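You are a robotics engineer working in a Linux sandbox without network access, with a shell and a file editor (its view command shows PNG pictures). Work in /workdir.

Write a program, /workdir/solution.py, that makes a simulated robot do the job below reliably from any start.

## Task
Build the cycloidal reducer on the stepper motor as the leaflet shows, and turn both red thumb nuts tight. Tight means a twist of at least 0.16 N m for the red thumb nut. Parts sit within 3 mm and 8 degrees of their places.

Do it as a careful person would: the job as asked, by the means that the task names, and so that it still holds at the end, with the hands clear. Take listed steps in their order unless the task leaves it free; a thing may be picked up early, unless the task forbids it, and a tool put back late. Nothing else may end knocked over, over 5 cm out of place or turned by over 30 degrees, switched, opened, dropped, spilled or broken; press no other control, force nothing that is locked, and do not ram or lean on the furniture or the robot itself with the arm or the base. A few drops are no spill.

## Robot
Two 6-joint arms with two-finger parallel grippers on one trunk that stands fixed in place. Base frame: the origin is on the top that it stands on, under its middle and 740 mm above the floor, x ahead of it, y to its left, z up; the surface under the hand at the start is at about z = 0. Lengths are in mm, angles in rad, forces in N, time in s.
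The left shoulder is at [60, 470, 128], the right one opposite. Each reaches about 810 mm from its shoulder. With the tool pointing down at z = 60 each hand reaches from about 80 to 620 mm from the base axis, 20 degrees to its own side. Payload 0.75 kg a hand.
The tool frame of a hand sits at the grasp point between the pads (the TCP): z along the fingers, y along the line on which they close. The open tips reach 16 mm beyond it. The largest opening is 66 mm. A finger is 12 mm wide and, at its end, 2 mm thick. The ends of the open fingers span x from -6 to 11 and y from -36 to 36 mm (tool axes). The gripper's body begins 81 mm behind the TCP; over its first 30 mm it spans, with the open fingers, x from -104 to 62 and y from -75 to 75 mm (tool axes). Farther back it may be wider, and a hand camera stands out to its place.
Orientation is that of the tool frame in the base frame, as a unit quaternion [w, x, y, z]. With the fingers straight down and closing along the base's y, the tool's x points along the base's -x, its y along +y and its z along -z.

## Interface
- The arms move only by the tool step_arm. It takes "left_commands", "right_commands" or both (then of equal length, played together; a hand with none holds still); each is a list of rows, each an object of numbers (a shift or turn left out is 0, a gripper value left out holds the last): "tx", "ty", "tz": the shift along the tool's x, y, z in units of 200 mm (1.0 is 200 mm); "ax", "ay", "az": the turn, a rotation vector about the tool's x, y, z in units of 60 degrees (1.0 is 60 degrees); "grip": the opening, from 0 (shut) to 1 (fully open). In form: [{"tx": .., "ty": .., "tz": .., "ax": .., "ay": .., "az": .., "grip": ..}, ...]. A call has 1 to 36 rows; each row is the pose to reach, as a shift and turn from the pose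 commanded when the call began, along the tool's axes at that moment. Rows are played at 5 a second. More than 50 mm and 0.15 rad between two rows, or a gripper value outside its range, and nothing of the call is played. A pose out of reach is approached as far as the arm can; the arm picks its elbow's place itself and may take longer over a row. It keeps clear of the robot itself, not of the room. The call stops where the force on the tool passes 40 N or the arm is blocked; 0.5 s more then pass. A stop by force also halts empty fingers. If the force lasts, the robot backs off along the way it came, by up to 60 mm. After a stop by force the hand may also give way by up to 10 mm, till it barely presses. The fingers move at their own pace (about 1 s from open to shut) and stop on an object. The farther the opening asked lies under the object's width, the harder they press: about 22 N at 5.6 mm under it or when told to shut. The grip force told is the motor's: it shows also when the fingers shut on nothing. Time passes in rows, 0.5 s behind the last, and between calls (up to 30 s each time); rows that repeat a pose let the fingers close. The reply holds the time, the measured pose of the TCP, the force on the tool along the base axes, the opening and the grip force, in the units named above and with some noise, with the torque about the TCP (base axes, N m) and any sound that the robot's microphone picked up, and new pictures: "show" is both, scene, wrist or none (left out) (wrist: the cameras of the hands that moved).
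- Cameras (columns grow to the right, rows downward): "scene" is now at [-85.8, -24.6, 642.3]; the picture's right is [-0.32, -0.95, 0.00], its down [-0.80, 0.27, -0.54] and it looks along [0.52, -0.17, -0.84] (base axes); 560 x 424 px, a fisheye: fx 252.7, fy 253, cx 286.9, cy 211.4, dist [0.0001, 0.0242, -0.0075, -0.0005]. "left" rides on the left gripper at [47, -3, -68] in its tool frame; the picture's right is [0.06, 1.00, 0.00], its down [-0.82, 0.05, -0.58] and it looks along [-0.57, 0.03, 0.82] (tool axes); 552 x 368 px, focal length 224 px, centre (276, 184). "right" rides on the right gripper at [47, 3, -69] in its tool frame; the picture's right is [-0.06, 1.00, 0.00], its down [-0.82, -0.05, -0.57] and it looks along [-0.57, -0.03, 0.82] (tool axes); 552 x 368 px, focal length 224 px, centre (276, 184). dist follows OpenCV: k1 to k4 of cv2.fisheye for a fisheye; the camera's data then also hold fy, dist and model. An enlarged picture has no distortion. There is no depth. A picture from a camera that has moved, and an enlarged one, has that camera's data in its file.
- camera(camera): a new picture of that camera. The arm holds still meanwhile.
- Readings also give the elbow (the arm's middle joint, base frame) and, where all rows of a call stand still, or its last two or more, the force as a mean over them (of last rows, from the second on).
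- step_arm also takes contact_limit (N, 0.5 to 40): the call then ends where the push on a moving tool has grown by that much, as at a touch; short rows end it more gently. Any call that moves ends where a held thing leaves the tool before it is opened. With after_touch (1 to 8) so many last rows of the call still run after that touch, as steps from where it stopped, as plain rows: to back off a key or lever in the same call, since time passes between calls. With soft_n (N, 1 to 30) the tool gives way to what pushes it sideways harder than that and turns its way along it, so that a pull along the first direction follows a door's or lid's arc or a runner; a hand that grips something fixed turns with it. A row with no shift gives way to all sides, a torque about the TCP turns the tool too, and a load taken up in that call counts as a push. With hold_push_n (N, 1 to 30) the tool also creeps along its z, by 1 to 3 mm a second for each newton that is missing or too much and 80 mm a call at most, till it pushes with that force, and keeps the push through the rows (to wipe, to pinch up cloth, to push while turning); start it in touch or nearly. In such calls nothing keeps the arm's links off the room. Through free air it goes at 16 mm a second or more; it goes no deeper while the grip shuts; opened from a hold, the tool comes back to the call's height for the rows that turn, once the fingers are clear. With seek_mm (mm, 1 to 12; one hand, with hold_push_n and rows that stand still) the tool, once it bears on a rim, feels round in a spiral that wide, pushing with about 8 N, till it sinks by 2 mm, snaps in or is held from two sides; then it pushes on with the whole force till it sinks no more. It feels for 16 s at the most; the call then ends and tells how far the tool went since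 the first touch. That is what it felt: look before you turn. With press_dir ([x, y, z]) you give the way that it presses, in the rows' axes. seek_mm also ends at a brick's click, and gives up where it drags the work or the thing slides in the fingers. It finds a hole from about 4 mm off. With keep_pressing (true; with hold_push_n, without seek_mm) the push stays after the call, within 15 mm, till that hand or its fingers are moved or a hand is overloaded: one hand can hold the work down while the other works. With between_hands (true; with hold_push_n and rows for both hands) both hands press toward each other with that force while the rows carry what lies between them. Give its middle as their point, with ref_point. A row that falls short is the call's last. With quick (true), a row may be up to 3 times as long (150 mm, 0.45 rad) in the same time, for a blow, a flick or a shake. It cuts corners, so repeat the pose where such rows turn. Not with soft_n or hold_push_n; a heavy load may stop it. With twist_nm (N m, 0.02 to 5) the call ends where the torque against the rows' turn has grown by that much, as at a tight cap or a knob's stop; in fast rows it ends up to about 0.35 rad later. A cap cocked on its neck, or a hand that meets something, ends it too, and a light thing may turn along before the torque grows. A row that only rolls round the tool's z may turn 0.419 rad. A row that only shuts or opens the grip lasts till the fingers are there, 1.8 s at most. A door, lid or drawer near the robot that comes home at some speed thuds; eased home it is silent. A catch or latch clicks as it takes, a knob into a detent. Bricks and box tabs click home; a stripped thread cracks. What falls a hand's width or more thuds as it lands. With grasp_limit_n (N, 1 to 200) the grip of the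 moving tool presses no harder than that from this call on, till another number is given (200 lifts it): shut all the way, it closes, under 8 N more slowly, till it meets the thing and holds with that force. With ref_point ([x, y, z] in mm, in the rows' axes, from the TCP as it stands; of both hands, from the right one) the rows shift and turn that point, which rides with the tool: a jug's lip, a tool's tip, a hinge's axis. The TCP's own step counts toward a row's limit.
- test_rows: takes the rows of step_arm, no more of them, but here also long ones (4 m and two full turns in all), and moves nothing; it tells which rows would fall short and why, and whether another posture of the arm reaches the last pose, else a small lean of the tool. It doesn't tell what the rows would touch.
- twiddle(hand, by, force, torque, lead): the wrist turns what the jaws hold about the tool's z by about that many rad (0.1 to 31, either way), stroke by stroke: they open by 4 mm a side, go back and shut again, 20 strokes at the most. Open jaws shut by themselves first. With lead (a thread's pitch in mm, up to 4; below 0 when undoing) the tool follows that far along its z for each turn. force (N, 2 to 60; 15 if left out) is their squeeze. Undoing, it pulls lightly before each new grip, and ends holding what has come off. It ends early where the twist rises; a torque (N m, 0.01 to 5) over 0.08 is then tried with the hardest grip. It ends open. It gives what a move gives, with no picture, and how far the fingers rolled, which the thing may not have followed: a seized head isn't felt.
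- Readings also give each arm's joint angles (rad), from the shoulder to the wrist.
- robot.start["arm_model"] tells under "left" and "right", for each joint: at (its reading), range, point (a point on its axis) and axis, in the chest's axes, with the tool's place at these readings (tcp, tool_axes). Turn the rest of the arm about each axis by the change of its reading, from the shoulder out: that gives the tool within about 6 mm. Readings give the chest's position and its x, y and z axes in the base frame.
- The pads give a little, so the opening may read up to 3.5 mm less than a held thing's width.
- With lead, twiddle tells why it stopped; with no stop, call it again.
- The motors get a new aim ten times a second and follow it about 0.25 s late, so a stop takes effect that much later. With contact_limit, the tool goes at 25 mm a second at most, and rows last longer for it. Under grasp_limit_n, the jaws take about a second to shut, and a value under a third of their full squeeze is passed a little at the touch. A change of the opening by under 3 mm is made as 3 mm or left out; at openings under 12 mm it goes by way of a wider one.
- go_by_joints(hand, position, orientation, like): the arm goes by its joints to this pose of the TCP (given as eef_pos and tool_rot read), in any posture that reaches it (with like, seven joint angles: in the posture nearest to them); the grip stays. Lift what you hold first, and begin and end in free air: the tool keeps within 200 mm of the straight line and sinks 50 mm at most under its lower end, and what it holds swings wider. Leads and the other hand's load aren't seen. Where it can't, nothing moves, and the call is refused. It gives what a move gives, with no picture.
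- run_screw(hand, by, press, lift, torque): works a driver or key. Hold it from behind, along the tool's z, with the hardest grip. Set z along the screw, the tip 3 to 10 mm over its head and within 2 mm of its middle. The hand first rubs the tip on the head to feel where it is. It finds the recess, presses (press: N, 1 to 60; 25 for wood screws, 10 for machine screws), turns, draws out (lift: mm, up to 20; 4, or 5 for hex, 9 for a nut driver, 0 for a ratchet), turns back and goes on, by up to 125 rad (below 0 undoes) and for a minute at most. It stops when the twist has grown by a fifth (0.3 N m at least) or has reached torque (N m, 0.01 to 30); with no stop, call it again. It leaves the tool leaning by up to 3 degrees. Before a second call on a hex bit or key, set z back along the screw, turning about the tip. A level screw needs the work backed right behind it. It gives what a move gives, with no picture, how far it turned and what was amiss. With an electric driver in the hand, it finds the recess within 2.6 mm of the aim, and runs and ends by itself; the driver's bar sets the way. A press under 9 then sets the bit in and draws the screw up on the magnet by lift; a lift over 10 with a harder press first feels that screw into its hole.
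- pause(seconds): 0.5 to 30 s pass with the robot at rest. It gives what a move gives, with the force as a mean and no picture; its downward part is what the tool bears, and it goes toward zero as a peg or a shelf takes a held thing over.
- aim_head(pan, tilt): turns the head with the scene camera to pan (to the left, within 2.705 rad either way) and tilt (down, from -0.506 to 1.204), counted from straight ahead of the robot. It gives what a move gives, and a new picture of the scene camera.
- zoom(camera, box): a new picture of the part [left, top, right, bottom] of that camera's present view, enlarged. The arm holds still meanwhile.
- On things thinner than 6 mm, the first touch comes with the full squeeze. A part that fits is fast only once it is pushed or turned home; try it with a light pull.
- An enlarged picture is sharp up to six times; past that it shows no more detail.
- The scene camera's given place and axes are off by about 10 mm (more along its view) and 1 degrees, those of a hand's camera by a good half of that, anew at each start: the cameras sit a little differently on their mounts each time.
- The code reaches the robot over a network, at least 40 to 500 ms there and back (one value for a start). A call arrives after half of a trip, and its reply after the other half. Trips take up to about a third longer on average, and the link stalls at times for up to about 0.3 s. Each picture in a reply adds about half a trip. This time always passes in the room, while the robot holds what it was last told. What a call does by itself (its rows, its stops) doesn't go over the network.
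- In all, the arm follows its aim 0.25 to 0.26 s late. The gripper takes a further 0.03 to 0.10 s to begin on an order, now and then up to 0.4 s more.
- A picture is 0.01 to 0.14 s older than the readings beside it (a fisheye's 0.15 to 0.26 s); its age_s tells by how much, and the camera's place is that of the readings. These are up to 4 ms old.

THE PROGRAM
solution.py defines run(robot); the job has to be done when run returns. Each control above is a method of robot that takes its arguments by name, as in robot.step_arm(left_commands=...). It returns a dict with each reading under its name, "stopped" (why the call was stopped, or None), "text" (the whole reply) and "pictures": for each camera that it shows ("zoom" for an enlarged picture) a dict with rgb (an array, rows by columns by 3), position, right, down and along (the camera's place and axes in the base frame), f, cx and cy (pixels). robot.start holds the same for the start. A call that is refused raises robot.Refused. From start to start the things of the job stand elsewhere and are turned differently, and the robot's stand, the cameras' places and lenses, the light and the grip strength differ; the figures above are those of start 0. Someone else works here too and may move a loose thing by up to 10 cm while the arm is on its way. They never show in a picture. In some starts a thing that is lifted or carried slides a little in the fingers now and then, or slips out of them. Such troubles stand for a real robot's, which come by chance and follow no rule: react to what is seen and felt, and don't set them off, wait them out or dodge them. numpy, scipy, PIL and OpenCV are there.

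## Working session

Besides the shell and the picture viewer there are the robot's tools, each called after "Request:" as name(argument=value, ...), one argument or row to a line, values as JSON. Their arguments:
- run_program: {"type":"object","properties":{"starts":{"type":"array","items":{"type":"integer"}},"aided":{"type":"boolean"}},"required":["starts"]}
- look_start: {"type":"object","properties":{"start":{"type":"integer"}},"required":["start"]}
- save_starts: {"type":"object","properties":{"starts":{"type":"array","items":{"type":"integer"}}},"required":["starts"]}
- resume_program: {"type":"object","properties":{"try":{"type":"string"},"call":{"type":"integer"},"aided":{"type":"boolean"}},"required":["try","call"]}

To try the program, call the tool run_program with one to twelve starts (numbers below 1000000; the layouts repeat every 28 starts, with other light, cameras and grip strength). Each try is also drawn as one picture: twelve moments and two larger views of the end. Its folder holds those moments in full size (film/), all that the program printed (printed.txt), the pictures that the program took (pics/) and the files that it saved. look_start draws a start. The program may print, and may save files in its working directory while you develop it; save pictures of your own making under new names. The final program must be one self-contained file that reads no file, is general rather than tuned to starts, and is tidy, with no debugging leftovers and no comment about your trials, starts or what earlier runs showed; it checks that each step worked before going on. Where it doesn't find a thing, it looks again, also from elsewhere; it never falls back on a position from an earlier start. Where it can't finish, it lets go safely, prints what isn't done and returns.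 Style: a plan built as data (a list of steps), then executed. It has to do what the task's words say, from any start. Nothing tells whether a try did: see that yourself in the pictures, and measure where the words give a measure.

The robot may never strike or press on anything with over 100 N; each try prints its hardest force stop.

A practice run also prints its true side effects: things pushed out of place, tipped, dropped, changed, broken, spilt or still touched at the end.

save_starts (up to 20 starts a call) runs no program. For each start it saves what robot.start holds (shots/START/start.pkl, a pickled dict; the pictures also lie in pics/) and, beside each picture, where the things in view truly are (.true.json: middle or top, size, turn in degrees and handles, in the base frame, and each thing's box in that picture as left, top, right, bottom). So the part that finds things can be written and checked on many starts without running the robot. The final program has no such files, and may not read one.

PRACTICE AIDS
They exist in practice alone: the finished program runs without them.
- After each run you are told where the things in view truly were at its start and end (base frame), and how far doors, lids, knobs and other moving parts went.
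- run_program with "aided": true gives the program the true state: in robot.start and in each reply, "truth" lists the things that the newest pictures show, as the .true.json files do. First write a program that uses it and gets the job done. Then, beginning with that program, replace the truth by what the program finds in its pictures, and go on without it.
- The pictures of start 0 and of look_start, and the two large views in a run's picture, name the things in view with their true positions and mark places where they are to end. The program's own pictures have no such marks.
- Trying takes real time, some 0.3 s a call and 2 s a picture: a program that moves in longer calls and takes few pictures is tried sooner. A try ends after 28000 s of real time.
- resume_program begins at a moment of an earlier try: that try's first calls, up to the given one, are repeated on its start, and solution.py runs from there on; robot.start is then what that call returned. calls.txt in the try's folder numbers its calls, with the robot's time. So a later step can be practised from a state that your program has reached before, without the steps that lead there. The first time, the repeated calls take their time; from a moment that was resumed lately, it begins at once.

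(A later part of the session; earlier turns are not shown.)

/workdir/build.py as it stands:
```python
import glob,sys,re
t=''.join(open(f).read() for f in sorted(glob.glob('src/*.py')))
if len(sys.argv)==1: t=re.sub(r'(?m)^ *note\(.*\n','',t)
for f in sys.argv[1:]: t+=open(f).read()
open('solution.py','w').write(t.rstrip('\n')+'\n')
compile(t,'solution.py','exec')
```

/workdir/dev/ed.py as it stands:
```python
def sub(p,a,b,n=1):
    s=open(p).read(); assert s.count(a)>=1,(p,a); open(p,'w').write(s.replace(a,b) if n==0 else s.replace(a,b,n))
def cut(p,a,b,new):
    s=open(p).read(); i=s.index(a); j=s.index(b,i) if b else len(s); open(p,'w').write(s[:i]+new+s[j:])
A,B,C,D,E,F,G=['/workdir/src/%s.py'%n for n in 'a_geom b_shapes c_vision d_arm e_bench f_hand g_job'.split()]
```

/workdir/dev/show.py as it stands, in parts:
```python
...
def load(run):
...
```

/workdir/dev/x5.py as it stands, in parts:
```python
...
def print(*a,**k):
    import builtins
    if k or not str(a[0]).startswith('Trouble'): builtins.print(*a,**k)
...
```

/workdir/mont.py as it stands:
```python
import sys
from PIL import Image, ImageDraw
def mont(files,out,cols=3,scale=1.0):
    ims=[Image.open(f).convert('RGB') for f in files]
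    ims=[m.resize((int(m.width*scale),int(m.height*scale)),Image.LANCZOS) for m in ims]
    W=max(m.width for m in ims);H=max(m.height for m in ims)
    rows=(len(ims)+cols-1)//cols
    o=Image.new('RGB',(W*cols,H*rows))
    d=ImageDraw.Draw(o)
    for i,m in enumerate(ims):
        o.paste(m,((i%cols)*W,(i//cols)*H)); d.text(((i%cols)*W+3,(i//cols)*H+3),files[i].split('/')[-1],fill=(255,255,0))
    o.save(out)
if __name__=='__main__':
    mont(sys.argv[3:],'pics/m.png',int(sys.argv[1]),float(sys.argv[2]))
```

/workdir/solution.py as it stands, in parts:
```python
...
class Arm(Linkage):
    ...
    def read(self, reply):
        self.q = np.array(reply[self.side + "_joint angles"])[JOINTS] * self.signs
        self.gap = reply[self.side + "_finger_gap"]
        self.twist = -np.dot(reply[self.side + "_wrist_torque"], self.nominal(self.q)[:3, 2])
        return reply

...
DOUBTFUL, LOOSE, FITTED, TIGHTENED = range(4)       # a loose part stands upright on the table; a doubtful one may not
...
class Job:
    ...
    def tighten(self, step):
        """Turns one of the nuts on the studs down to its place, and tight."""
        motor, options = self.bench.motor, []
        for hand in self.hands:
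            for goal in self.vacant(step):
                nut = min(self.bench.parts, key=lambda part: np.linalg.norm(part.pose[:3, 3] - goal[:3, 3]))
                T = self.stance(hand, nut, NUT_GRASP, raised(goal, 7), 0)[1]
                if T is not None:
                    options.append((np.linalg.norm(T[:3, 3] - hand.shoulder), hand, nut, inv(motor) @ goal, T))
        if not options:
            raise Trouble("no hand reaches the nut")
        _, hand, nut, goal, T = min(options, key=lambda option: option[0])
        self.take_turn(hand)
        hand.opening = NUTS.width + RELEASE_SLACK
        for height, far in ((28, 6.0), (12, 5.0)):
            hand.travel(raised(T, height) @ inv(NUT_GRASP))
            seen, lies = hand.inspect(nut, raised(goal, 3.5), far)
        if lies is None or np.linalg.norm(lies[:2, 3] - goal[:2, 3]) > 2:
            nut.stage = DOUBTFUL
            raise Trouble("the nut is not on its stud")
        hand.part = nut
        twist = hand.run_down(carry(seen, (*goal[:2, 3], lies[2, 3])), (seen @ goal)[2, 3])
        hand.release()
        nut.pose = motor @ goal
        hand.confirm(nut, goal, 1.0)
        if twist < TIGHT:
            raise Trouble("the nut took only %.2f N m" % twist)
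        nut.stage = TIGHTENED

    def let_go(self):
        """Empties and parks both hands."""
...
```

```bash
cd /workdir && cat > dev/replay.py <<'EOF'
# replay.py FOLDER : plays the recorded replies to solution.py and compares its calls
import sys,pickle,json,glob,os,time,numpy as np,cv2
d='/workdir/runs/'+sys.argv[1]; L=pickle.load(open(d+'/log.pkl','rb'))[1]
os.chdir('/tmp')
def loadpic(path):
    x=json.load(open(path[:-4]+'.json')); x['rgb']=cv2.imread(path)[...,::-1].copy(); return x
class Stop(BaseException): pass
class R:
    start=L[0][2]; Refused=KeyError; n=0; worst=0
    def __getattr__(s,name):
        def call(**kw):
            s.n+=1
            if s.n>=len(L) or L[s.n][0]!=name: print('diverged at',s.n,name,'of',len(L)); raise Stop
            old=L[s.n][1]
            if name=='step_arm':
                k=list(kw)[0]
                if k not in old: print('other hand at',s.n); raise Stop
                s.worst=max(s.worst,max(abs(kw[k][-1][a]-old[k][-1][a])*200 for a in('tx','ty','tz')))
            r=dict(L[s.n][2]); r['pictures']={f[:-4].split('_')[-1]:loadpic(f) for f in glob.glob(d+'/pics/%03d_*.png'%s.n)}
            return r
        return call
G={}; exec(compile(open('/workdir/solution.py').read(),'solution.py','exec'),G)
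r=R(); t=time.time()
try: G['run'](r)
except Stop: pass
print(sys.argv[1],r.n,len(L)-1,'worst %.2f mm'%r.worst,'%.0fs'%(time.time()-t))
EOF
(python3 dev/replay.py 039_start92; python3 dev/replay.py 039_start117) & (python3 dev/replay.py 039_start94; python3 dev/replay.py 039_start115); wait
```

```text
Trouble while trying to let both hands learn where they truly are: 'left'.
Trouble while trying to let both hands learn where they truly are: the left arm was stopped on its way.
diverged at 13 go_by_joints of 883
039_start94 13 882 worst 319.38 mm 4s
Trouble while trying to let both hands learn where they truly are: 'left'.
Trouble while trying to let both hands learn where they truly are: the left arm was stopped on its way.
diverged at 13 go_by_joints of 695
039_start92 13 694 worst 310.46 mm 4s
Trouble while trying to let both hands learn where they truly are: 'left'.
diverged at 10 camera of 767
039_start117 10 766 worst 0.00 mm 3s
Trouble while trying to let both hands learn where they truly are: 'left'.
Trouble while trying to let both hands learn where they truly are: the left arm was stopped on its way.
diverged at 13 go_by_joints of 743
039_start115 13 742 worst 325.30 mm 3s
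```

```bash
cd /workdir && ls runs/039_start92/pics | head -30 | tr '\n' ' '; ls runs/039_start92/pics | wc -l; head -14 runs/039_start92/calls.txt | cut -c1-100
```

```text
000_left.json 000_left.png 000_right.json 000_right.png 000_scene.json 000_scene.png 003_scene.json 003_scene.png 004_zoom.json 004_zoom.png 005_zoom.json 005_zoom.png 006_zoom.json 006_zoom.png 007_zoom.json 007_zoom.png 008_zoom.json 008_zoom.png 009_left.json 009_left.png 012_left.json 012_left.png 014_left.json 014_left.png 018_left.json 018_left.png 020_left.json 020_left.png 023_right.json 023_right.png 368
1 1.6 s go_by_joints
2 3.0 s go_by_joints
3 4.2 s aim_head
4 4.2 s zoom
5 4.8 s zoom
6 5.2 s zoom
7 6.9 s zoom
8 7.0 s zoom
9 7.7 s camera
10 11.7 s step_arm
11 11.7 s camera
12 15.4 s step_arm
13 15.5 s camera
14 21.1 s step_arm
```

```bash
cd /workdir && python3 - <<'EOF'
exec(open('/workdir/dev/ed.py').read())
p='/workdir/dev/replay.py'
sub(p,"r['pictures']={f[:-4].split('_')[-1]:loadpic(f) for f in glob.glob(d+'/pics/%03d_*.png'%s.n)}","r['pictures']={f[:-4].split('_')[-1]:loadpic(f) for f in ([P.pop(0)] if name in('camera','zoom','aim_head') else [])}")
sub(p,"class Stop","P=sorted(glob.glob(d+'/pics/*.png'),key=lambda f:int(os.path.basename(f).split('_')[0]))[3:]\nclass Stop")
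EOF
(python3 dev/replay.py 039_start92; python3 dev/replay.py 039_start117) & (python3 dev/replay.py 039_start94; python3 dev/replay.py 039_start115); wait
```

```text
The reducer is built, and both nuts are tight.
039_start92 694 694 worst 0.00 mm 39s
The reducer is built, and both nuts are tight.
039_start94 882 882 worst 0.00 mm 40s
Trouble while trying to start both red thumb nuts on the studs: the right arm was stopped on its way.
The reducer is built, and both nuts are tight.
039_start115 742 742 worst 0.00 mm 41s
Trouble while trying to slide the seven rollers onto the pins: the roller is not where it was.
Trouble while trying to lay the cover over the flange and the studs: the right arm was stopped on its way.
The reducer is built, and both nuts are tight.
039_start117 766 766 worst 0.00 mm 53s
```

```bash
cd /workdir && python3 - <<'EOF'
exec(open('/workdir/dev/ed.py').read())
sub(G,'''        nut.stage = TIGHTENED
''','''        nut.stage = TIGHTENED
        print("The %s hand has tightened a nut with %.2f N m." % (hand.side, twist))
''')
EOF
python3 build.py && python3 dev/lint.py && python3 dev/replay.py 039_start96 && cp solution.py dev/final_v2.py; grep -n "^ *#\|  # " solution.py | cut -c1-150; sed -n 1,22p solution.py
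```

```text
once: ['run']
unused in lost {'step'}
unused in get_bearings {'step'}
unused in untaught {'step'}
undefined set()
The left hand has tightened a nut with 0.28 N m.
The right hand has tightened a nut with 0.27 N m.
The reducer is built, and both nuts are tight.
039_start96 745 745 worst 0.00 mm 41s
19:CHANCE = np.random.default_rng(0)       # varies an attempt that has to be repeated
26:# ---------------------------------------------------------------- poses
114:# ---------------------------------------------------------------- shapes
220:# The motor's frame has its origin on the shaft, in the plate's top face, and its x axis through pin 0.
250:# The leaflet's frame has its origin in the middle of its lower edge; z runs up the sheet, which leans back.
255:# The tool's frame has its z axis along the fingers; their tips are TIP_REACH beyond its origin.
289:# ---------------------------------------------------------------- pictures
496:# ---------------------------------------------------------------- arms
500:STICKY = np.array([True, True, True, False, False, True])       # joints that rest while their command does
502:LEAST_BEND = 0.25       # of the elbow
503:ROOM_BEHIND = 45.0      # how far the upper arm may swing out sideways behind its shoulder
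723:# ---------------------------------------------------------------- the bench
781:DOUBTFUL, LOOSE, FITTED, TIGHTENED = range(4)       # a loose part stands upright on the table; a doubtful one may not
789:        self.off = np.eye(4)        # how a fitted part lies off its place, in the motor's frame
815:        self.border = np.array([0, SHOULDER[1]])        # slope and offset; till a line is seen, the left arm's base
900:# ---------------------------------------------------------------- hands
903:PICK_SLACK, RELEASE_SLACK = 14.0, 8.0       # how much wider than a part the fingers open
904:PAD_MIDDLE, OVERLAP = 2.5, 4.0              # where the pads hold a part: along the tool's x, and behind their tips
905:LEVERS = np.array([500, 500, 400, 200, 200, 100])       # mm that the hand moves for a rad of each joint
906:PITCH, FULL_ROLL, TIGHT = 1.0, 2.75, 0.16   # of the studs; of a stroke, to either side; N m
931:        self.part, self.grasp = None, None          # what it holds, and that part's pose in the tool's frame
933:    # -- finding the way
997:    # -- looking
1155:    # -- handling
1355:# ---------------------------------------------------------------- the job
1357:MOST_ACTIONS, MOST_TROUBLES = 70, 7         # in all; in a row
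1358:TILTS = (0, 0.15, 0.3, 0.45, 1.57, 1.72, 1.87)      # left at the first four a part rights itself; at the others it lies
1359:SHARED_PLACE = (180, 0)                     # on the table, where both hands reach
1727:# ---------------------------------------------------------------- the plan
1729:# A step's action is repeated while something is left of it.  It brings parts of one kind to a stage, at these places
1730:# on the motor.  gates: the heights of a part's foot at which it meets a guide, each with the kind of part that the
1731:# guide belongs to; outward: how far a part with play is pushed away from the shaft.
"""Builds the cycloidal reducer on the stepper motor and turns both thumb nuts tight.

The head camera finds the parts.  Everything fine is measured by fitting the parts' edges in the
picture of the working hand, because the arms' own readings are off by millimetres and degrees.
Poses are 4x4 matrices; lengths are in mm, angles in rad.
"""
from collections import namedtuple
from contextlib import suppress
from functools import lru_cache
from itertools import islice

import cv2
import numpy as np
from scipy.spatial import ConvexHull
from scipy.spatial.transform import Rotation

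TURN = 2 * np.pi
UP = np.array([0.0, 0.0, 1.0])
CHANCE = np.random.default_rng(0)       # varies an attempt that has to be repeated


class Trouble(Exception):
```

Request:
run_program(
  starts=[14,15,16,17,18,19,20,21,22,23],
)

```text
start 14: the program ran to its end; ended at 1447 s after 921 calls; force stops 0; side effects: none; picture: runs/040_start14/film.png
truly, at the start (base frame, mm): roller middle [292.0, -94.0, 8.0], turned -142.0 degrees; roller middle [282.0, 108.0, 8.0], turned 14.0 degrees; roller middle [264.0, 332.0, 8.0], turned -122.0 degrees; roller middle [389.0, 126.0, 8.0], turned 168.0 degrees; roller middle [241.0, 148.0, 8.0], turned 7.0 degrees; lobed disc middle [366.0, 204.0, 10.0], turned 20.0 degrees; output flange middle [158.0, 147.0, 24.0], turned -140.0 degrees; cover middle [140.0, -63.0, 8.0], turned -123.0 degrees; red thumb nut middle [416.0, 48.0, 7.0], turned 17.0 degrees; red thumb nut middle [388.0, -59.0, 7.0], turned -82.0 degrees; brass thumb nut middle [315.0, 375.0, 7.0], turned 90.0 degrees; brass thumb nut middle [255.0, 375.0, 7.0], turned 90.0 degrees; toothed rack middle [321.0, 475.0, 16.0], turned 86.0 degrees; toothed rack middle [245.0, 474.0, 16.0], turned -87.0 degrees; cover plate middle [405.0, 475.0, 9.0], turned -2.0 degrees; leaflet middle [574.0, 82.0, 133.0], turned -90.0 degrees
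truly, at the end (base frame, mm): roller middle [296.0, 4.0, 68.0], turned 21.0 degrees; roller middle [321.0, -17.0, 68.0], turned 97.0 degrees; roller middle [354.0, -10.0, 68.0], turned -23.0 degrees; roller middle [296.0, 37.0, 68.0], turned 132.0 degrees; roller middle [354.0, 50.0, 68.0], turned -160.0 degrees; roller middle [368.0, 20.0, 68.0], turned 64.0 degrees; roller middle [321.0, 57.0, 68.0], turned 139.0 degrees; lobed disc middle [333.0, 20.0, 70.0], turned 0.0 degrees; output flange middle [330.0, 20.0, 87.0], turned 121.0 degrees; cover middle [330.0, 20.0, 94.0], turned 91.0 degrees; red thumb nut middle [330.0, 76.0, 97.0], turned -13.0 degrees; red thumb nut middle [330.0, -36.0, 97.0], turned -89.0 degrees; brass thumb nut middle [255.0, 375.0, 7.0], turned 90.0 degrees; brass thumb nut middle [315.0, 375.0, 7.0], turned 90.0 degrees; toothed rack middle [321.0, 475.0, 16.0], turned 86.0 degrees; toothed rack middle [245.0, 474.0, 16.0], turned -87.0 degrees
The left hand has tightened a nut with 0.23 N m.
The right hand has tightened a nut with 0.24 N m.
The reducer is built, and both nuts are tight.

start 15: the program ran to its end; ended at 1249 s after 774 calls; force stops 0; side effects: none; picture: runs/040_start15/film.png
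truly, at the start (base frame, mm): roller middle [256.0, -199.0, 8.0], turned 150.0 degrees; roller middle [439.0, 160.0, 8.0], turned 45.0 degrees; roller middle [406.0, 138.0, 8.0], turned -70.0 degrees; roller middle [421.0, 73.0, 8.0], turned 167.0 degrees; roller middle [247.0, -38.0, 8.0], turned -126.0 degrees; lobed disc middle [281.0, 131.0, 10.0], turned -156.0 degrees; output flange middle [172.0, -292.0, 24.0], turned 82.0 degrees; cover middle [377.0, -122.0, 8.0], turned -175.0 degrees; red thumb nut middle [457.0, 3.0, 7.0], turned 32.0 degrees; red thumb nut middle [250.0, -101.0, 7.0], turned -84.0 degrees; leaflet middle [613.0, 29.0, 133.0], turned -91.0 degrees; brass thumb nut middle [255.0, 375.0, 7.0], turned 90.0 degrees; brass thumb nut middle [315.0, 375.0, 7.0], turned 90.0 degrees
truly, at the end (base frame, mm): roller middle [295.0, 37.0, 68.0], turned -105.0 degrees; roller middle [321.0, 58.0, 68.0], turned 42.0 degrees; roller middle [354.0, 50.0, 68.0], turned -69.0 degrees; roller middle [368.0, 20.0, 68.0], turned 114.0 degrees; roller middle [354.0, -9.0, 68.0], turned 145.0 degrees; lobed disc middle [333.0, 20.0, 70.0], turned -120.0 degrees; output flange middle [330.0, 20.0, 87.0], turned 122.0 degrees; cover middle [330.0, 19.0, 94.0], turned -90.0 degrees; red thumb nut middle [330.0, 76.0, 97.0], turned -113.0 degrees; red thumb nut middle [330.0, -36.0, 97.0], turned 93.0 degrees; brass thumb nut middle [255.0, 375.0, 7.0], turned 90.0 degrees; brass thumb nut middle [315.0, 375.0, 7.0], turned 90.0 degrees; toothed rack middle [320.0, 476.0, 16.0], turned 86.0 degrees; toothed rack middle [244.0, 475.0, 16.0], turned -87.0 degrees; cover plate middle [405.0, 475.0, 9.0], turned -2.0 degrees; leaflet middle [593.0, 640.0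, 133.0], turned -90.0 degrees
The left hand has tightened a nut with 0.31 N m.
The right hand has tightened a nut with 0.26 N m.
The reducer is built, and both nuts are tight.

start 16: the program ran to its end; ended at 1148 s after 725 calls; force stops 0; side effects: none; picture: runs/040_start16/film.png
truly, at the start (base frame, mm): roller middle [287.0, 221.0, 8.0], turned -7.0 degrees; roller middle [281.0, 122.0, 8.0], turned -177.0 degrees; roller middle [348.0, -114.0, 8.0], turned 167.0 degrees; roller middle [317.0, 89.0, 8.0], turned -84.0 degrees; lobed disc middle [44.0, 109.0, 10.0], turned 31.0 degrees; output flange middle [386.0, 0.0, 24.0], turned -19.0 degrees; cover middle [218.0, -249.0, 8.0], turned -109.0 degrees; red thumb nut middle [211.0, 52.0, 7.0], turned -166.0 degrees; red thumb nut middle [129.0, 113.0, 7.0], turned -161.0 degrees; leaflet middle [562.0, -71.0, 133.0], turned -87.0 degrees; brass thumb nut middle [265.0, 325.0, 7.0], turned 90.0 degrees; brass thumb nut middle [205.0, 325.0, 7.0], turned 90.0 degrees; toothed rack middle [271.0, 425.0, 16.0], turned 86.0 degrees; cover plate middle [355.0, 425.0, 9.0], turned -2.0 degrees; toothed rack middle [195.0, 424.0, 16.0], turned -87.0 degrees
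truly, at the end (base frame, mm): roller middle [304.0, -60.0, 68.0], turned -173.0 degrees; roller middle [318.0, -30.0, 68.0], turned 93.0 degrees; roller middle [245.0, -46.0, 68.0], turned -112.0 degrees; roller middle [272.0, 8.0, 68.0], turned -72.0 degrees; roller middle [271.0, -68.0, 68.0], turned -12.0 degrees; roller middle [246.0, -13.0, 68.0], turned 12.0 degrees; roller middle [303.0, 0.0, 68.0], turned -54.0 degrees; lobed disc middle [283.0, -30.0, 70.0], turned 0.0 degrees; output flange middle [280.0, -30.0, 87.0], turned -121.0 degrees; cover middle [281.0, -30.0, 94.0], turned -90.0 degrees; red thumb nut middle [280.0, -86.0, 97.0], turned -58.0 degrees; red thumb nut middle [280.0, 26.0, 97.0], turned -139.0 degrees; toothed rack middle [271.0, 425.0, 16.0], turned 86.0 degrees; cover plate middle [355.0, 425.0, 9.0], turned -2.0 degrees; brass thumb nut middle [265.0, 325.0, 7.0], turned 90.0 degrees; toothed rack middle [195.0, 424.0, 16.0], turned -87.0 degrees
Trouble while trying to start both red thumb nuts on the studs: the right hand cannot make out the motor.
The right hand has tightened a nut with 0.30 N m.
The left hand has tightened a nut with 0.26 N m.
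The reducer is built, and both nuts are tight.

start 17: the program ran to its end; ended at 523 s after 319 calls; force stops 0; side effects: none; picture: runs/040_start17/film.png
truly, at the start (base frame, mm): roller middle [250.0, -160.0, 8.0], turned -73.0 degrees; roller middle [240.0, -118.0, 8.0], turned -89.0 degrees; roller middle [288.0, 104.0, 8.0], turned -70.0 degrees; roller middle [339.0, 64.0, 8.0], turned 140.0 degrees; roller middle [250.0, 227.0, 8.0], turned -41.0 degrees; lobed disc middle [162.0, 214.0, 10.0], turned 92.0 degrees; output flange middle [170.0, -126.0, 24.0], turned -10.0 degrees; cover middle [160.0, 71.0, 8.0], turned 178.0 degrees; red thumb nut middle [315.0, -344.0, 7.0], turned -6.0 degrees; red thumb nut middle [300.0, -187.0, 7.0], turned 101.0 degrees; leaflet middle [513.0, 82.0, 133.0], turned -81.0 degrees; brass thumb nut middle [265.0, 375.0, 7.0], turned 90.0 degrees; brass thumb nut middle [205.0, 375.0, 7.0], turned 90.0 degrees; toothed rack middle [270.0, 476.0, 16.0], turned 86.0 degrees; cover plate middle [355.0, 475.0, 9.0], turned -2.0 degrees; toothed rack middle [194.0, 475.0, 16.0], turned -87.0 degrees
truly, at the end (base frame, mm): roller middle [245.0, 36.0, 68.0], turned -35.0 degrees; roller middle [318.0, 20.0, 68.0], turned -92.0 degrees; roller middle [304.0, -10.0, 68.0], turned 145.0 degrees; roller middle [246.0, 3.0, 68.0], turned -175.0 degrees; roller middle [304.0, 50.0, 68.0], turned 63.0 degrees; lobed disc middle [162.0, 214.0, 10.0], turned 92.0 degrees; output flange middle [175.0, -125.0, 24.0], turned -10.0 degrees; cover middle [285.0, 178.0, 8.0], turned -45.0 degrees; red thumb nut middle [315.0, -344.0, 7.0], turned -6.0 degrees; red thumb nut middle [300.0, -187.0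, 7.0], turned 101.0 degrees; brass thumb nut middle [265.0, 375.0, 7.0], turned 90.0 degrees; toothed rack middle [270.0, 476.0, 16.0], turned 86.0 degrees; brass thumb nut middle [205.0, 375.0, 7.0], turned 90.0 degrees; cover plate middle [355.0, 475.0, 9.0], turned -2.0 degrees; toothed rack middle [194.0, 475.0, 16.0], turned -87.0 degrees; leaflet middle [543.0, 640.0, 133.0], turned -90.0 degrees
Trouble while trying to slide the seven rollers onto the pins: the left arm was stopped on its way.
Trouble while trying to slide the seven rollers onto the pins: the right arm was stopped on its way.
Trouble while trying to slide the seven rollers onto the pins: no roller can be reached.
Trouble while trying to slide the seven rollers onto the pins: no roller can be reached.
Trouble while trying to slide the seven rollers onto the pins: no roller can be reached.
Trouble while trying to slide the seven rollers onto the pins: no roller can be reached.
Trouble while trying to slide the seven rollers onto the pins: no roller can be reached.
Trouble while trying to slide the seven rollers onto the pins: no roller can be reached.
Not done: slide the seven rollers onto the pins.
Not done: set the lobed disc on the cam.
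Not done: set the output flange's pins into the disc.
Not done: lay the cover over the flange and the studs.
Not done: start both red thumb nuts on the studs.
Not done: turn both red thumb nuts tight.

start 18: the program ran to its end; ended at 1243 s after 771 calls; force stops 0; side effects: none; picture: runs/040_start18/film.png
truly, at the start (base frame, mm): roller middle [396.0, 29.0, 8.0], turned 165.0 degrees; roller middle [346.0, 120.0, 8.0], turned -1.0 degrees; roller middle [313.0, 29.0, 8.0], turned -151.0 degrees; lobed disc middle [206.0, 107.0, 10.0], turned 109.0 degrees; output flange middle [219.0, -234.0, 24.0], turned -71.0 degrees; cover middle [343.0, -285.0, 8.0], turned -60.0 degrees; red thumb nut middle [140.0, -220.0, 7.0], turned 114.0 degrees; red thumb nut middle [180.0, -66.0, 7.0], turned 137.0 degrees; leaflet middle [556.0, -138.0, 133.0], turned -94.0 degrees; brass thumb nut middle [265.0, 275.0, 7.0], turned 90.0 degrees; brass thumb nut middle [205.0, 275.0, 7.0], turned 90.0 degrees; toothed rack middle [271.0, 375.0, 16.0], turned 86.0 degrees; cover plate middle [355.0, 375.0, 9.0], turned -2.0 degrees; toothed rack middle [195.0, 374.0, 16.0], turned -87.0 degrees
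truly, at the end (base frame, mm): roller middle [304.0, -109.0, 68.0], turned -118.0 degrees; roller middle [271.0, -118.0, 68.0], turned 79.0 degrees; output flange middle [280.0, -80.0, 87.0], turned -60.0 degrees; cover middle [280.0, -81.0, 94.0], turned -90.0 degrees; red thumb nut middle [280.0, -136.0, 97.0], turned 177.0 degrees; red thumb nut middle [280.0, -24.0, 97.0], turned 156.0 degrees; toothed rack middle [271.0, 375.0, 16.0], turned 86.0 degrees; cover plate middle [355.0, 375.0, 9.0], turned -2.0 degrees; toothed rack middle [195.0, 374.0, 16.0], turned -87.0 degrees; brass thumb nut middle [265.0, 275.0, 7.0], turned 90.0 degrees; brass thumb nut middle [205.0, 275.0, 7.0], turned 90.0 degrees; leaflet middle [544.0, 540.0, 133.0], turned -90.0 degrees; servo middle [195.0, 680.0, 22.0], turned -84.0 degrees; leaflet middle [556.0, -138.0, 133.0], turned -94.0 degrees; gripper finger middle [260.0, 779.0, 32.0], turned 94.0 degrees; gripper finger middle [195.0, 771.0, 32.0], turned -95.0 degrees
The right hand has tightened a nut with 0.26 N m.
The right hand has tightened a nut with 0.31 N m.
The reducer is built, and both nuts are tight.

start 19: the program ran to its end; ended at 1163 s after 735 calls; force stops 0; side effects: none; picture: runs/040_start19/film.png
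truly, at the start (base frame, mm): roller middle [253.0, 216.0, 8.0], turned -149.0 degrees; lobed disc middle [346.0, 197.0, 10.0], turned 22.0 degrees; output flange middle [366.0, -75.0, 24.0], turned 163.0 degrees; cover middle [57.0, -297.0, 8.0], turned -37.0 degrees; red thumb nut middle [239.0, -191.0, 7.0], turned -37.0 degrees; red thumb nut middle [156.0, -16.0, 7.0], turned -17.0 degrees; leaflet middle [544.0, -57.0, 133.0], turned -88.0 degrees; brass thumb nut middle [265.0, 375.0, 7.0], turned 90.0 degrees; brass thumb nut middle [205.0, 375.0, 7.0], turned 90.0 degrees; toothed rack middle [271.0, 475.0, 16.0], turned 86.0 degrees; cover plate middle [355.0, 475.0, 9.0], turned -2.0 degrees; toothed rack middle [195.0, 474.0, 16.0], turned -87.0 degrees
truly, at the end (base frame, mm): roller middle [271.0, -17.0, 68.0], turned -66.0 degrees; roller middle [304.0, 50.0, 68.0], turned -113.0 degrees; roller middle [304.0, -10.0, 68.0], turned 67.0 degrees; roller middle [271.0, 57.0, 68.0], turned 98.0 degrees; roller middle [318.0, 20.0, 68.0], turned -116.0 degrees; roller middle [246.0, 36.0, 68.0], turned 38.0 degrees; lobed disc middle [282.0, 20.0, 70.0], turned 60.0 degrees; output flange middle [280.0, 20.0, 87.0], turned -119.0 degrees; cover middle [279.0, 20.0, 94.0], turned -90.0 degrees; red thumb nut middle [280.0, -36.0, 97.0], turned 101.0 degrees; red thumb nut middle [280.0, 76.0, 97.0], turned 146.0 degrees; brass thumb nut middle [265.0, 375.0, 7.0], turned 90.0 degrees; toothed rack middle [271.0, 475.0, 16.0], turned 86.0 degrees; brass thumb nut middle [205.0, 375.0, 7.0], turned 90.0 degrees; cover plate middle [355.0, 475.0, 9.0], turned -2.0 degrees; toothed rack middle [195.0, 474.0, 16.0], turned -87.0 degrees
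The left hand has tightened a nut with 0.28 N m.
The right hand has tightened a nut with 0.26 N m.
The reducer is built, and both nuts are tight.

start 20: the program ran to its end; ended at 1440 s after 928 calls; force stops 0; side effects: none; picture: runs/040_start20/film.png
truly, at the start (base frame, mm): roller middle [240.0, -34.0, 8.0], turned -31.0 degrees; roller middle [405.0, 209.0, 8.0], turned -103.0 degrees; roller middle [360.0, 277.0, 8.0], turned 122.0 degrees; roller middle [252.0, 260.0, 8.0], turned 95.0 degrees; roller middle [252.0, -223.0, 8.0], turned 111.0 degrees; roller middle [237.0, 3.0, 8.0], turned 171.0 degrees; lobed disc middle [386.0, 107.0, 10.0], turned 12.0 degrees; output flange middle [181.0, -372.0, 24.0], turned -164.0 degrees; cover middle [351.0, -313.0, 8.0], turned -86.0 degrees; red thumb nut middle [298.0, -132.0, 7.0], turned 29.0 degrees; red thumb nut middle [180.0, -85.0, 7.0], turned 162.0 degrees; leaflet middle [600.0, -12.0, 133.0], turned -86.0 degrees; brass thumb nut middle [255.0, 325.0, 7.0], turned 90.0 degrees; brass thumb nut middle [315.0, 325.0, 7.0], turned 90.0 degrees
truly, at the end (base frame, mm): roller middle [321.0, -67.0, 68.0], turned -84.0 degrees; roller middle [354.0, 0.0, 68.0], turned 21.0 degrees; roller middle [353.0, -60.0, 68.0], turned -113.0 degrees; roller middle [321.0, 7.0, 68.0], turned -145.0 degrees; roller middle [295.0, -13.0, 68.0], turned 159.0 degrees; roller middle [368.0, -30.0, 68.0], turned 80.0 degrees; lobed disc middle [333.0, -30.0, 70.0], turned 120.0 degrees; output flange middle [331.0, -30.0, 87.0], turned 121.0 degrees; cover middle [330.0, -30.0, 94.0], turned -90.0 degrees; red thumb nut middle [330.0, -86.0, 97.0], turned 129.0 degrees; red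 thumb nut middle [330.0, 26.0, 97.0], turned -17.0 degrees; toothed rack middle [320.0, 426.0, 16.0], turned 86.0 degrees; toothed rack middle [244.0, 425.0, 16.0], turned -87.0 degrees; brass thumb nut middle [315.0, 325.0, 7.0], turned 90.0 degrees; brass thumb nut middle [255.0, 325.0, 7.0], turned 90.0 degrees; cover plate middle [405.0, 425.0, 9.0], turned -2.0 degrees
The right hand has tightened a nut with 0.23 N m.
The left hand has tightened a nut with 0.22 N m.
The reducer is built, and both nuts are tight.

start 21: the program ran to its end; ended at 1286 s after 821 calls; force stops 0; side effects: none; picture: runs/040_start21/film.png
truly, at the start (base frame, mm): roller middle [436.0, -122.0, 8.0], turned 118.0 degrees; roller middle [431.0, 62.0, 8.0], turned 157.0 degrees; roller middle [287.0, 27.0, 8.0], turned -36.0 degrees; roller middle [378.0, 217.0, 8.0], turned 92.0 degrees; lobed disc middle [218.0, -190.0, 10.0], turned 22.0 degrees; output flange middle [230.0, -65.0, 24.0], turned 54.0 degrees; cover middle [369.0, -239.0, 8.0], turned -61.0 degrees; red thumb nut middle [95.0, -247.0, 7.0], turned 168.0 degrees; red thumb nut middle [386.0, -352.0, 7.0], turned -23.0 degrees; leaflet middle [590.0, -197.0, 133.0], turned -88.0 degrees; brass thumb nut middle [315.0, 275.0, 7.0], turned 90.0 degrees; brass thumb nut middle [255.0, 275.0, 7.0], turned 90.0 degrees; toothed rack middle [320.0, 376.0, 16.0], turned 86.0 degrees; cover plate middle [405.0, 375.0, 9.0], turned -2.0 degrees; toothed rack middle [244.0, 375.0, 16.0], turned -87.0 degrees
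truly, at the end (base frame, mm): roller middle [368.0, -80.0, 68.0], turned -50.0 degrees; roller middle [295.0, -64.0, 68.0], turned -152.0 degrees; roller middle [354.0, -50.0, 68.0], turned -59.0 degrees; roller middle [321.0, -42.0, 68.0], turned -51.0 degrees; roller middle [321.0, -117.0, 68.0], turned 160.0 degrees; roller middle [354.0, -110.0, 68.0], turned -22.0 degrees; lobed disc middle [333.0, -80.0, 70.0], turned -60.0 degrees; output flange middle [330.0, -80.0, 87.0], turned 1.0 degrees; cover middle [331.0, -79.0, 94.0], turned -90.0 degrees; red thumb nut middle [330.0, -136.0, 97.0], turned -46.0 degrees; red thumb nut middle [330.0, -24.0, 97.0], turned 11.0 degrees; toothed rack middle [320.0, 376.0, 16.0], turned 86.0 degrees; toothed rack middle [244.0, 375.0, 16.0], turned -87.0 degrees; cover plate middle [405.0, 375.0, 9.0], turned -2.0 degrees; brass thumb nut middle [315.0, 275.0, 7.0], turned 90.0 degrees; brass thumb nut middle [255.0, 275.0, 7.0], turned 90.0 degrees
Trouble while trying to lay the cover over the flange and the studs: the right arm was stopped on its way.
The right hand has tightened a nut with 0.28 N m.
The right hand has tightened a nut with 0.26 N m.
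The reducer is built, and both nuts are tight.

start 22: the program ran to its end; ended at 1308 s after 848 calls; force stops 0; side effects: none; picture: runs/040_start22/film.png
truly, at the start (base frame, mm): roller middle [302.0, 198.0, 8.0], turned 165.0 degrees; roller middle [175.0, 274.0, 8.0], turned 147.0 degrees; roller middle [362.0, 130.0, 8.0], turned 163.0 degrees; roller middle [219.0, -99.0, 8.0], turned -25.0 degrees; roller middle [307.0, 275.0, 8.0], turned 79.0 degrees; roller middle [273.0, 159.0, 8.0], turned 71.0 degrees; lobed disc middle [379.0, 195.0, 10.0], turned 177.0 degrees; output flange middle [143.0, -50.0, 24.0], turned -21.0 degrees; cover middle [285.0, -300.0, 8.0], turned 58.0 degrees; red thumb nut middle [272.0, -93.0, 7.0], turned 126.0 degrees; red thumb nut middle [365.0, -45.0, 7.0], turned -71.0 degrees; leaflet middle [556.0, 45.0, 133.0], turned -92.0 degrees; brass thumb nut middle [265.0, 375.0, 7.0], turned 90.0 degrees; brass thumb nut middle [205.0, 375.0, 7.0], turned 90.0 degrees
truly, at the end (base frame, mm): roller middle [318.0, 20.0, 68.0], turned -136.0 degrees; roller middle [271.0, 57.0, 68.0], turned 25.0 degrees; roller middle [246.0, 3.0, 68.0], turned 72.0 degrees; roller middle [246.0, 37.0, 68.0], turned 37.0 degrees; roller middle [304.0, 50.0, 68.0], turned 166.0 degrees; roller middle [271.0, -17.0, 68.0], turned 39.0 degrees; roller middle [304.0, -10.0, 68.0], turned -116.0 degrees; lobed disc middle [283.0, 19.0, 70.0], turned -120.0 degrees; output flange middle [280.0, 20.0, 87.0], turned 0.0 degrees; cover middle [280.0, 20.0, 94.0], turned 90.0 degrees; red thumb nut middle [280.0, 76.0, 97.0], turned -108.0 degrees; red thumb nut middle [280.0, -36.0, 97.0], turned -82.0 degrees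; brass thumb nut middle [265.0, 375.0, 7.0], turned 90.0 degrees; toothed rack middle [271.0, 475.0, 16.0], turned 86.0 degrees; brass thumb nut middle [205.0, 375.0, 7.0], turned 90.0 degrees; cover plate middle [355.0, 475.0, 9.0], turned -2.0 degrees
The left hand has tightened a nut with 0.24 N m.
The right hand has tightened a nut with 0.26 N m.
The reducer is built, and both nuts are tight.

start 23: the program ran to its end; ended at 1274 s after 841 calls; force stops 0; side effects: none; picture: runs/040_start23/film.png
truly, at the start (base frame, mm): roller middle [295.0, 144.0, 8.0], turned -57.0 degrees; roller middle [411.0, -41.0, 8.0], turned 120.0 degrees; roller middle [240.0, 179.0, 8.0], turned -4.0 degrees; roller middle [387.0, -136.0, 8.0], turned 40.0 degrees; roller middle [255.0, 142.0, 8.0], turned 22.0 degrees; lobed disc middle [380.0, 155.0, 10.0], turned 75.0 degrees; output flange middle [231.0, -262.0, 24.0], turned 125.0 degrees; cover middle [356.0, -255.0, 8.0], turned -103.0 degrees; red thumb nut middle [267.0, 81.0, 7.0], turned 95.0 degrees; red thumb nut middle [232.0, -15.0, 7.0], turned -63.0 degrees; brass thumb nut middle [315.0, 375.0, 7.0], turned 90.0 degrees; brass thumb nut middle [255.0, 375.0, 7.0], turned 90.0 degrees; leaflet middle [615.0, -4.0, 133.0], turned -88.0 degrees; toothed rack middle [321.0, 475.0, 16.0], turned 86.0 degrees; toothed rack middle [245.0, 474.0, 16.0], turned -87.0 degrees; cover plate middle [405.0, 475.0, 9.0], turned -2.0 degrees
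truly, at the end (base frame, mm): roller middle [296.0, 4.0, 68.0], turned -171.0 degrees; roller middle [321.0, 58.0, 68.0], turned 36.0 degrees; roller middle [295.0, 36.0, 68.0], turned 142.0 degrees; roller middle [368.0, 20.0, 68.0], turned 100.0 degrees; roller middle [354.0, -10.0, 68.0], turned 23.0 degrees; roller middle [321.0, -17.0, 68.0], turned 170.0 degrees; roller middle [353.0, 50.0, 68.0], turned 81.0 degrees; lobed disc middle [333.0, 20.0, 70.0], turned 60.0 degrees; output flange middle [330.0, 20.0, 87.0], turned -59.0 degrees; cover middle [330.0, 21.0, 94.0], turned -90.0 degrees; red thumb nut middle [330.0, -36.0, 97.0], turned -156.0 degrees; red thumb nut middle [330.0, 76.0, 97.0], turned -60.0 degrees; toothed rack middle [321.0, 475.0, 16.0], turned 86.0 degrees; brass thumb nut middle [315.0, 375.0, 7.0], turned 90.0 degrees; brass thumb nut middle [255.0, 375.0, 7.0], turned 90.0 degrees; toothed rack middle [245.0, 474.0, 16.0], turned -87.0 degrees
Trouble while trying to slide the seven rollers onto the pins: the roller is not where it was.
The right hand has tightened a nut with 0.24 N m.
The left hand has tightened a nut with 0.25 N m.
The reducer is built, and both nuts are tight.
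```

```bash
cd /workdir; ls runs/040_start17 runs/040_start17/film; awk '{printf "%s:%s:%s ",$1,$2,substr($4,1,4)}' runs/040_start17/calls.txt | tail -c 2600
```

```text
runs/040_start17:
calls.txt
film
film.png
pics
printed.txt
solution.py

runs/040_start17/film:
00_0s.png
01_34s.png
02_55s.png
03_93s.png
04_131s.png
05_164s.png
06_236s.png
07_301s.png
08_396s.png
09_509s.png
10_516s.png
11_523s.png
came 147:244.9:zoom 148:251.8:step 149:253.8:step 150:254.3:came 151:255.0:zoom 152:256.8:step 153:257.2:came 154:257.9:zoom 155:259.7:step 156:261.4:step 157:263.0:step 158:263.4:came 159:264.0:zoom 160:270.5:step 161:270.9:came 162:271.6:zoom 163:273.2:step 164:274.5:step 165:275.8:step 166:277.3:step 167:279.0:step 168:281.6:step 169:282.0:came 170:282.7:zoom 171:284.7:step 172:285.1:came 173:285.8:zoom 174:287.6:step 175:288.9:step 176:290.2:step 177:291.5:step 178:293.2:step 179:294.7:step 180:295.1:came 181:295.8:zoom 182:300.7:step 183:301.1:came 184:301.9:zoom 185:303.5:step 186:303.9:came 187:304.8:zoom 188:306.9:step 189:310.6:step 190:312.1:step 191:313.6:step 192:314.1:came 193:314.8:zoom 194:316.6:step 195:318.3:step 196:318.7:came 197:319.5:zoom 198:326.4:step 199:330.3:step 200:330.8:came 201:331.5:zoom 202:333.5:step 203:333.9:came 204:334.6:zoom 205:336.4:step 206:338.1:step 207:339.2:step 208:339.8:came 209:340.4:zoom 210:342.5:step 211:343.6:go_b 212:345.6:step 213:351.9:step 214:357.6:step 215:358.7:step 216:359.1:came 217:359.7:zoom 218:361.3:step 219:362.6:step 220:364.1:step 221:365.8:step 222:371.6:step 223:374.1:step 224:374.6:came 225:375.2:zoom 226:375.8:zoom 227:382.8:step 228:384.5:step 229:384.9:came 230:385.7:zoom 231:387.5:step 232:387.9:came 233:388.6:zoom 234:390.4:step 235:391.7:step 236:393.0:step 237:394.3:step 238:395.7:step 239:397.4:step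 240:398.9:step 241:399.3:came 242:399.9:zoom 243:404.8:step 244:405.2:came 245:406.0:zoom 246:407.7:step 247:409.1:step 248:409.5:came 249:410.2:zoom 250:412.3:step 251:416.0:step 252:417.3:step 253:418.8:step 254:419.2:came 255:420.0:zoom 256:421.9:step 257:423.6:step 258:424.0:came 259:424.8:zoom 260:430.7:step 261:431.1:came 262:432.5:zoom 263:434.9:step 264:435.3:came 265:436.1:zoom 266:437.9:step 267:439.2:step 268:440.9:step 269:442.4:step 270:442.8:came 271:443.4:zoom 272:450.0:step 273:452.9:step 274:453.3:came 275:453.9:zoom 276:455.5:step 277:456.8:step 278:458.5:step 279:460.2:step 280:467.9:step 281:473.9:step 282:475.5:step 283:475.9:came 284:476.7:zoom 285:481.1:step 286:481.6:came 287:482.3:zoom 288:484.1:step 289:484.5:came 290:485.3:zoom 291:487.1:step 292:488.6:step 293:489.9:step 294:491.6:step 295:492.9:step 296:494.5:step 297:496.7:step 298:497.8:go_b 299:499.3:step 300:501.2:step 301:505.5:step 302:505.9:came 303:506.6:zoom 304:507.1:zoom 305:509.1:came 306:509.8:zoom 307:510.4:zoom 308:512.3:came 309:512.9:zoom 310:513.5:zoom 311:515.5:came 312:516.1:zoom 313:516.7:zoom 314:518.7:came 315:519.3:zoom 316:519.9:zoom 317:521.9:came 318:522.5:zoom 319:523.1:zoom 
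```

View /workdir/runs/040_start17/film.png

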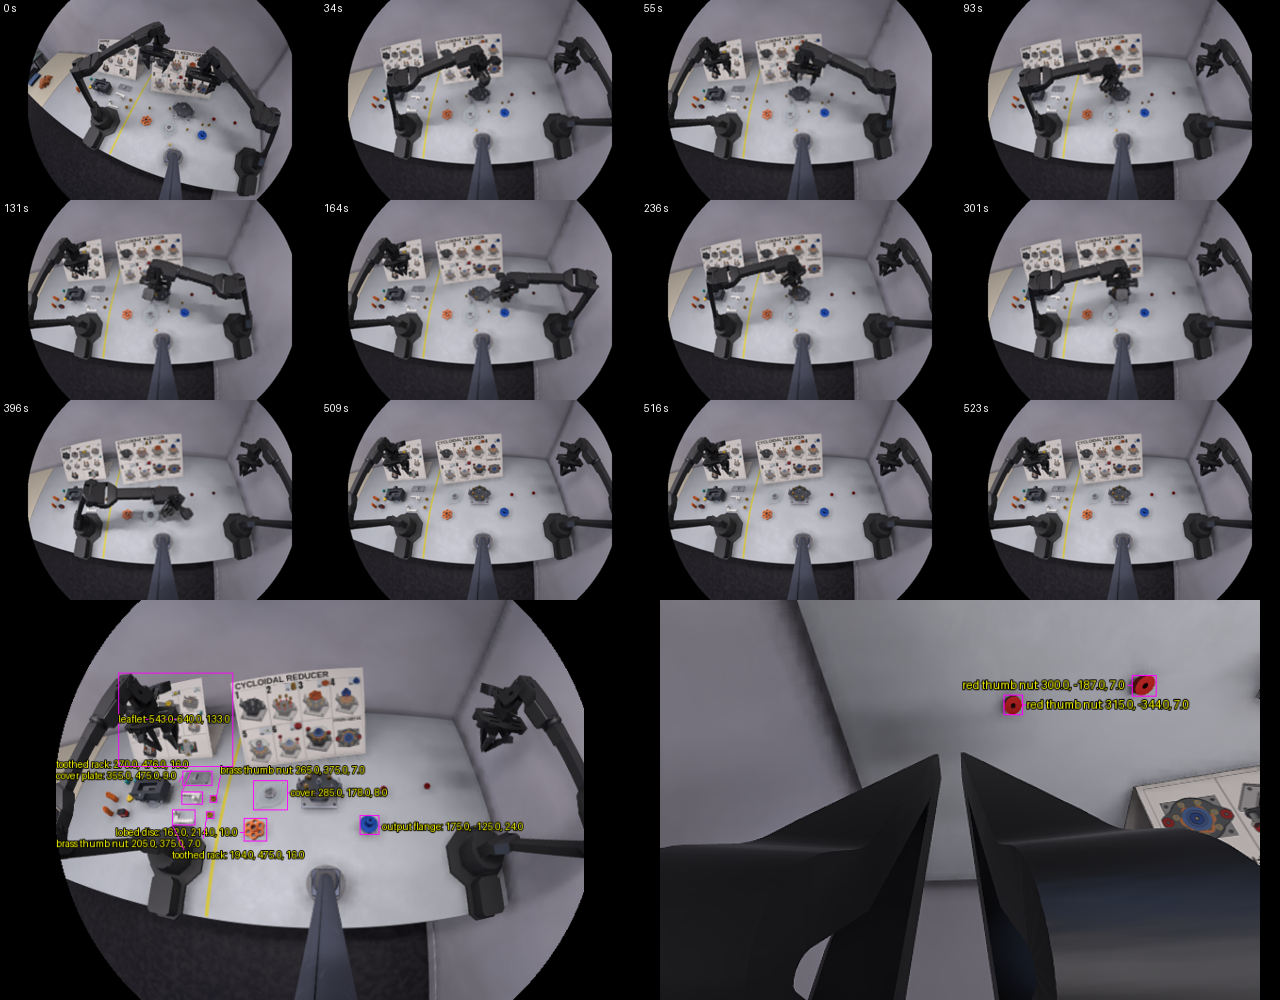

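```bash
cd /workdir && ls runs/040_start17/pics/*.png | sed 's/.*\///' | tail -48 | tr '\n' ' '; P=runs/040_start17/pics; F=($(ls $P/*.png)); python3 mont.py 4 0.8 $P/007_zoom.png $P/008_zoom.png ${F[-2]} ${F[-1]}
```

```text
264_zoom.png 265_zoom.png 268_left.png 269_zoom.png 271_left.png 272_zoom.png 281_left.png 282_zoom.png 284_left.png 285_zoom.png 288_left.png 289_zoom.png 295_left.png 296_zoom.png 299_left.png 300_zoom.png 302_left.png 303_zoom.png 305_left.png 306_zoom.png 312_left.png 313_zoom.png 316_left.png 317_zoom.png 326_right.png 327_zoom.png 329_right.png 330_zoom.png 332_right.png 333_zoom.png 346_scene.png 347_zoom.png 348_zoom.png 349_scene.png 350_zoom.png 351_zoom.png 352_scene.png 353_zoom.png 354_zoom.png 355_scene.png 356_zoom.png 357_zoom.png 358_scene.png 359_zoom.png 360_zoom.png 361_scene.png 362_zoom.png 363_zoom.png 
```

View /workdir/pics/m.png

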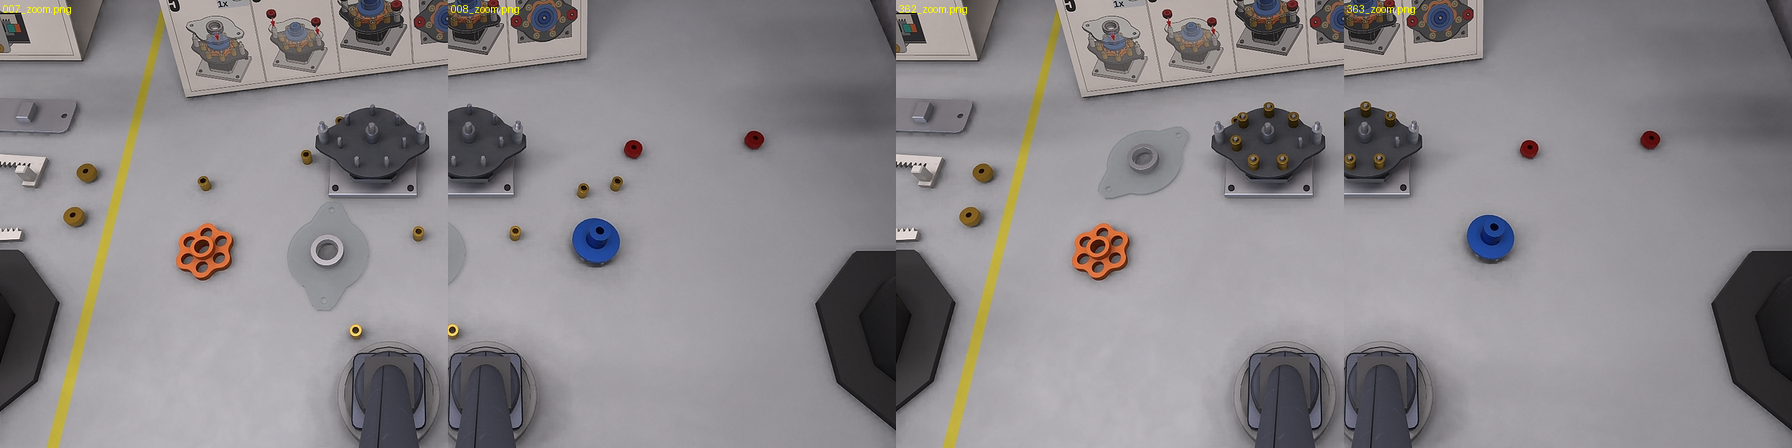

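```bash
cd /workdir && P=runs/040_start17/pics; python3 mont.py 4 0.7 $P/316_left.png $P/317_zoom.png $P/326_right.png $P/327_zoom.png $P/329_right.png $P/330_zoom.png $P/332_right.png $P/333_zoom.png; python3 - <<'EOF'
import json,glob
for f in sorted(glob.glob('/workdir/runs/040_start17/pics/*_[lr]*.json')):
    d=json.load(open(f)); print(f[-14:-5].strip('/'),[round(x) for x in d['position']],end='; ')
EOF
```

```text
000_left [256, 180, 366]; 000_right [239, -28, 320]; 010_left [245, 405, 336]; 013_left [270, 59, 283]; 015_left [216, 23, 257]; 020_left [294, 73, 255]; 023_left [247, 54, 229]; 026_right [244, -404, 335]; 029_right [266, -34, 281]; 031_right [309, -43, 253]; 036_right [228, 7, 254]; 039_right [262, -26, 230]; 043_left [212, 249, 129]; 047_left [210, 249, 105]; 054_left [210, 249, 110]; 059_left [246, 10, 185]; 062_left [244, 7, 178]; 069_left [243, 8, 156]; 073_left [242, 10, 180]; 079_right [269, -203, 130]; 083_right [272, -204, 107]; 089_right [273, -205, 112]; 093_right [295, 15, 179]; 096_right [295, 15, 171]; 102_right [294, 16, 149]; 106_right [294, 15, 173]; 112_right [202, -132, 131]; 115_right [202, -129, 110]; 121_right [200, -130, 112]; 124_right [276, 5, 182]; 130_right [275, 5, 172]; 137_right [276, 6, 150]; 141_right [276, 6, 173]; 147_left [167, 4, 128]; 151_left [172, 2, 106]; 156_left [172, 4, 109]; 161_left [268, 7, 185]; 166_left [265, 8, 176]; 173_left [266, 10, 153]; 177_left [266, 12, 180]; 182_left [298, 163, 114]; 185_left [297, 165, 92]; 190_left [297, 164, 97]; 194_left [232, -36, 89]; 202_left [198, -23, 134]; 205_left [198, -22, 106]; 214_left [200, -25, 111]; 218_left [287, 1, 181]; 221_left [286, 1, 173]; 227_left [286, 0, 150]; 232_left [286, 0, 177]; 236_left [59, 22, 146]; 240_left [61, 21, 121]; 245_left [60, 23, 110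]; 254_left [169, -54, 112]; 268_left [196, -22, 128]; 271_left [197, -20, 106]; 281_left [197, -24, 113]; 284_left [296, 31, 180]; 288_left [293, 31, 173]; 295_left [294, 29, 149]; 299_left [294, 30, 173]; 302_left [131, 101, 130]; 305_left [133, 102, 107]; 312_left [132, 100, 111]; 316_left [265, 134, 111]; 326_right [303, -184, 138]; 329_right [165, -173, 162]; 332_right [169, -174, 140]; 
```

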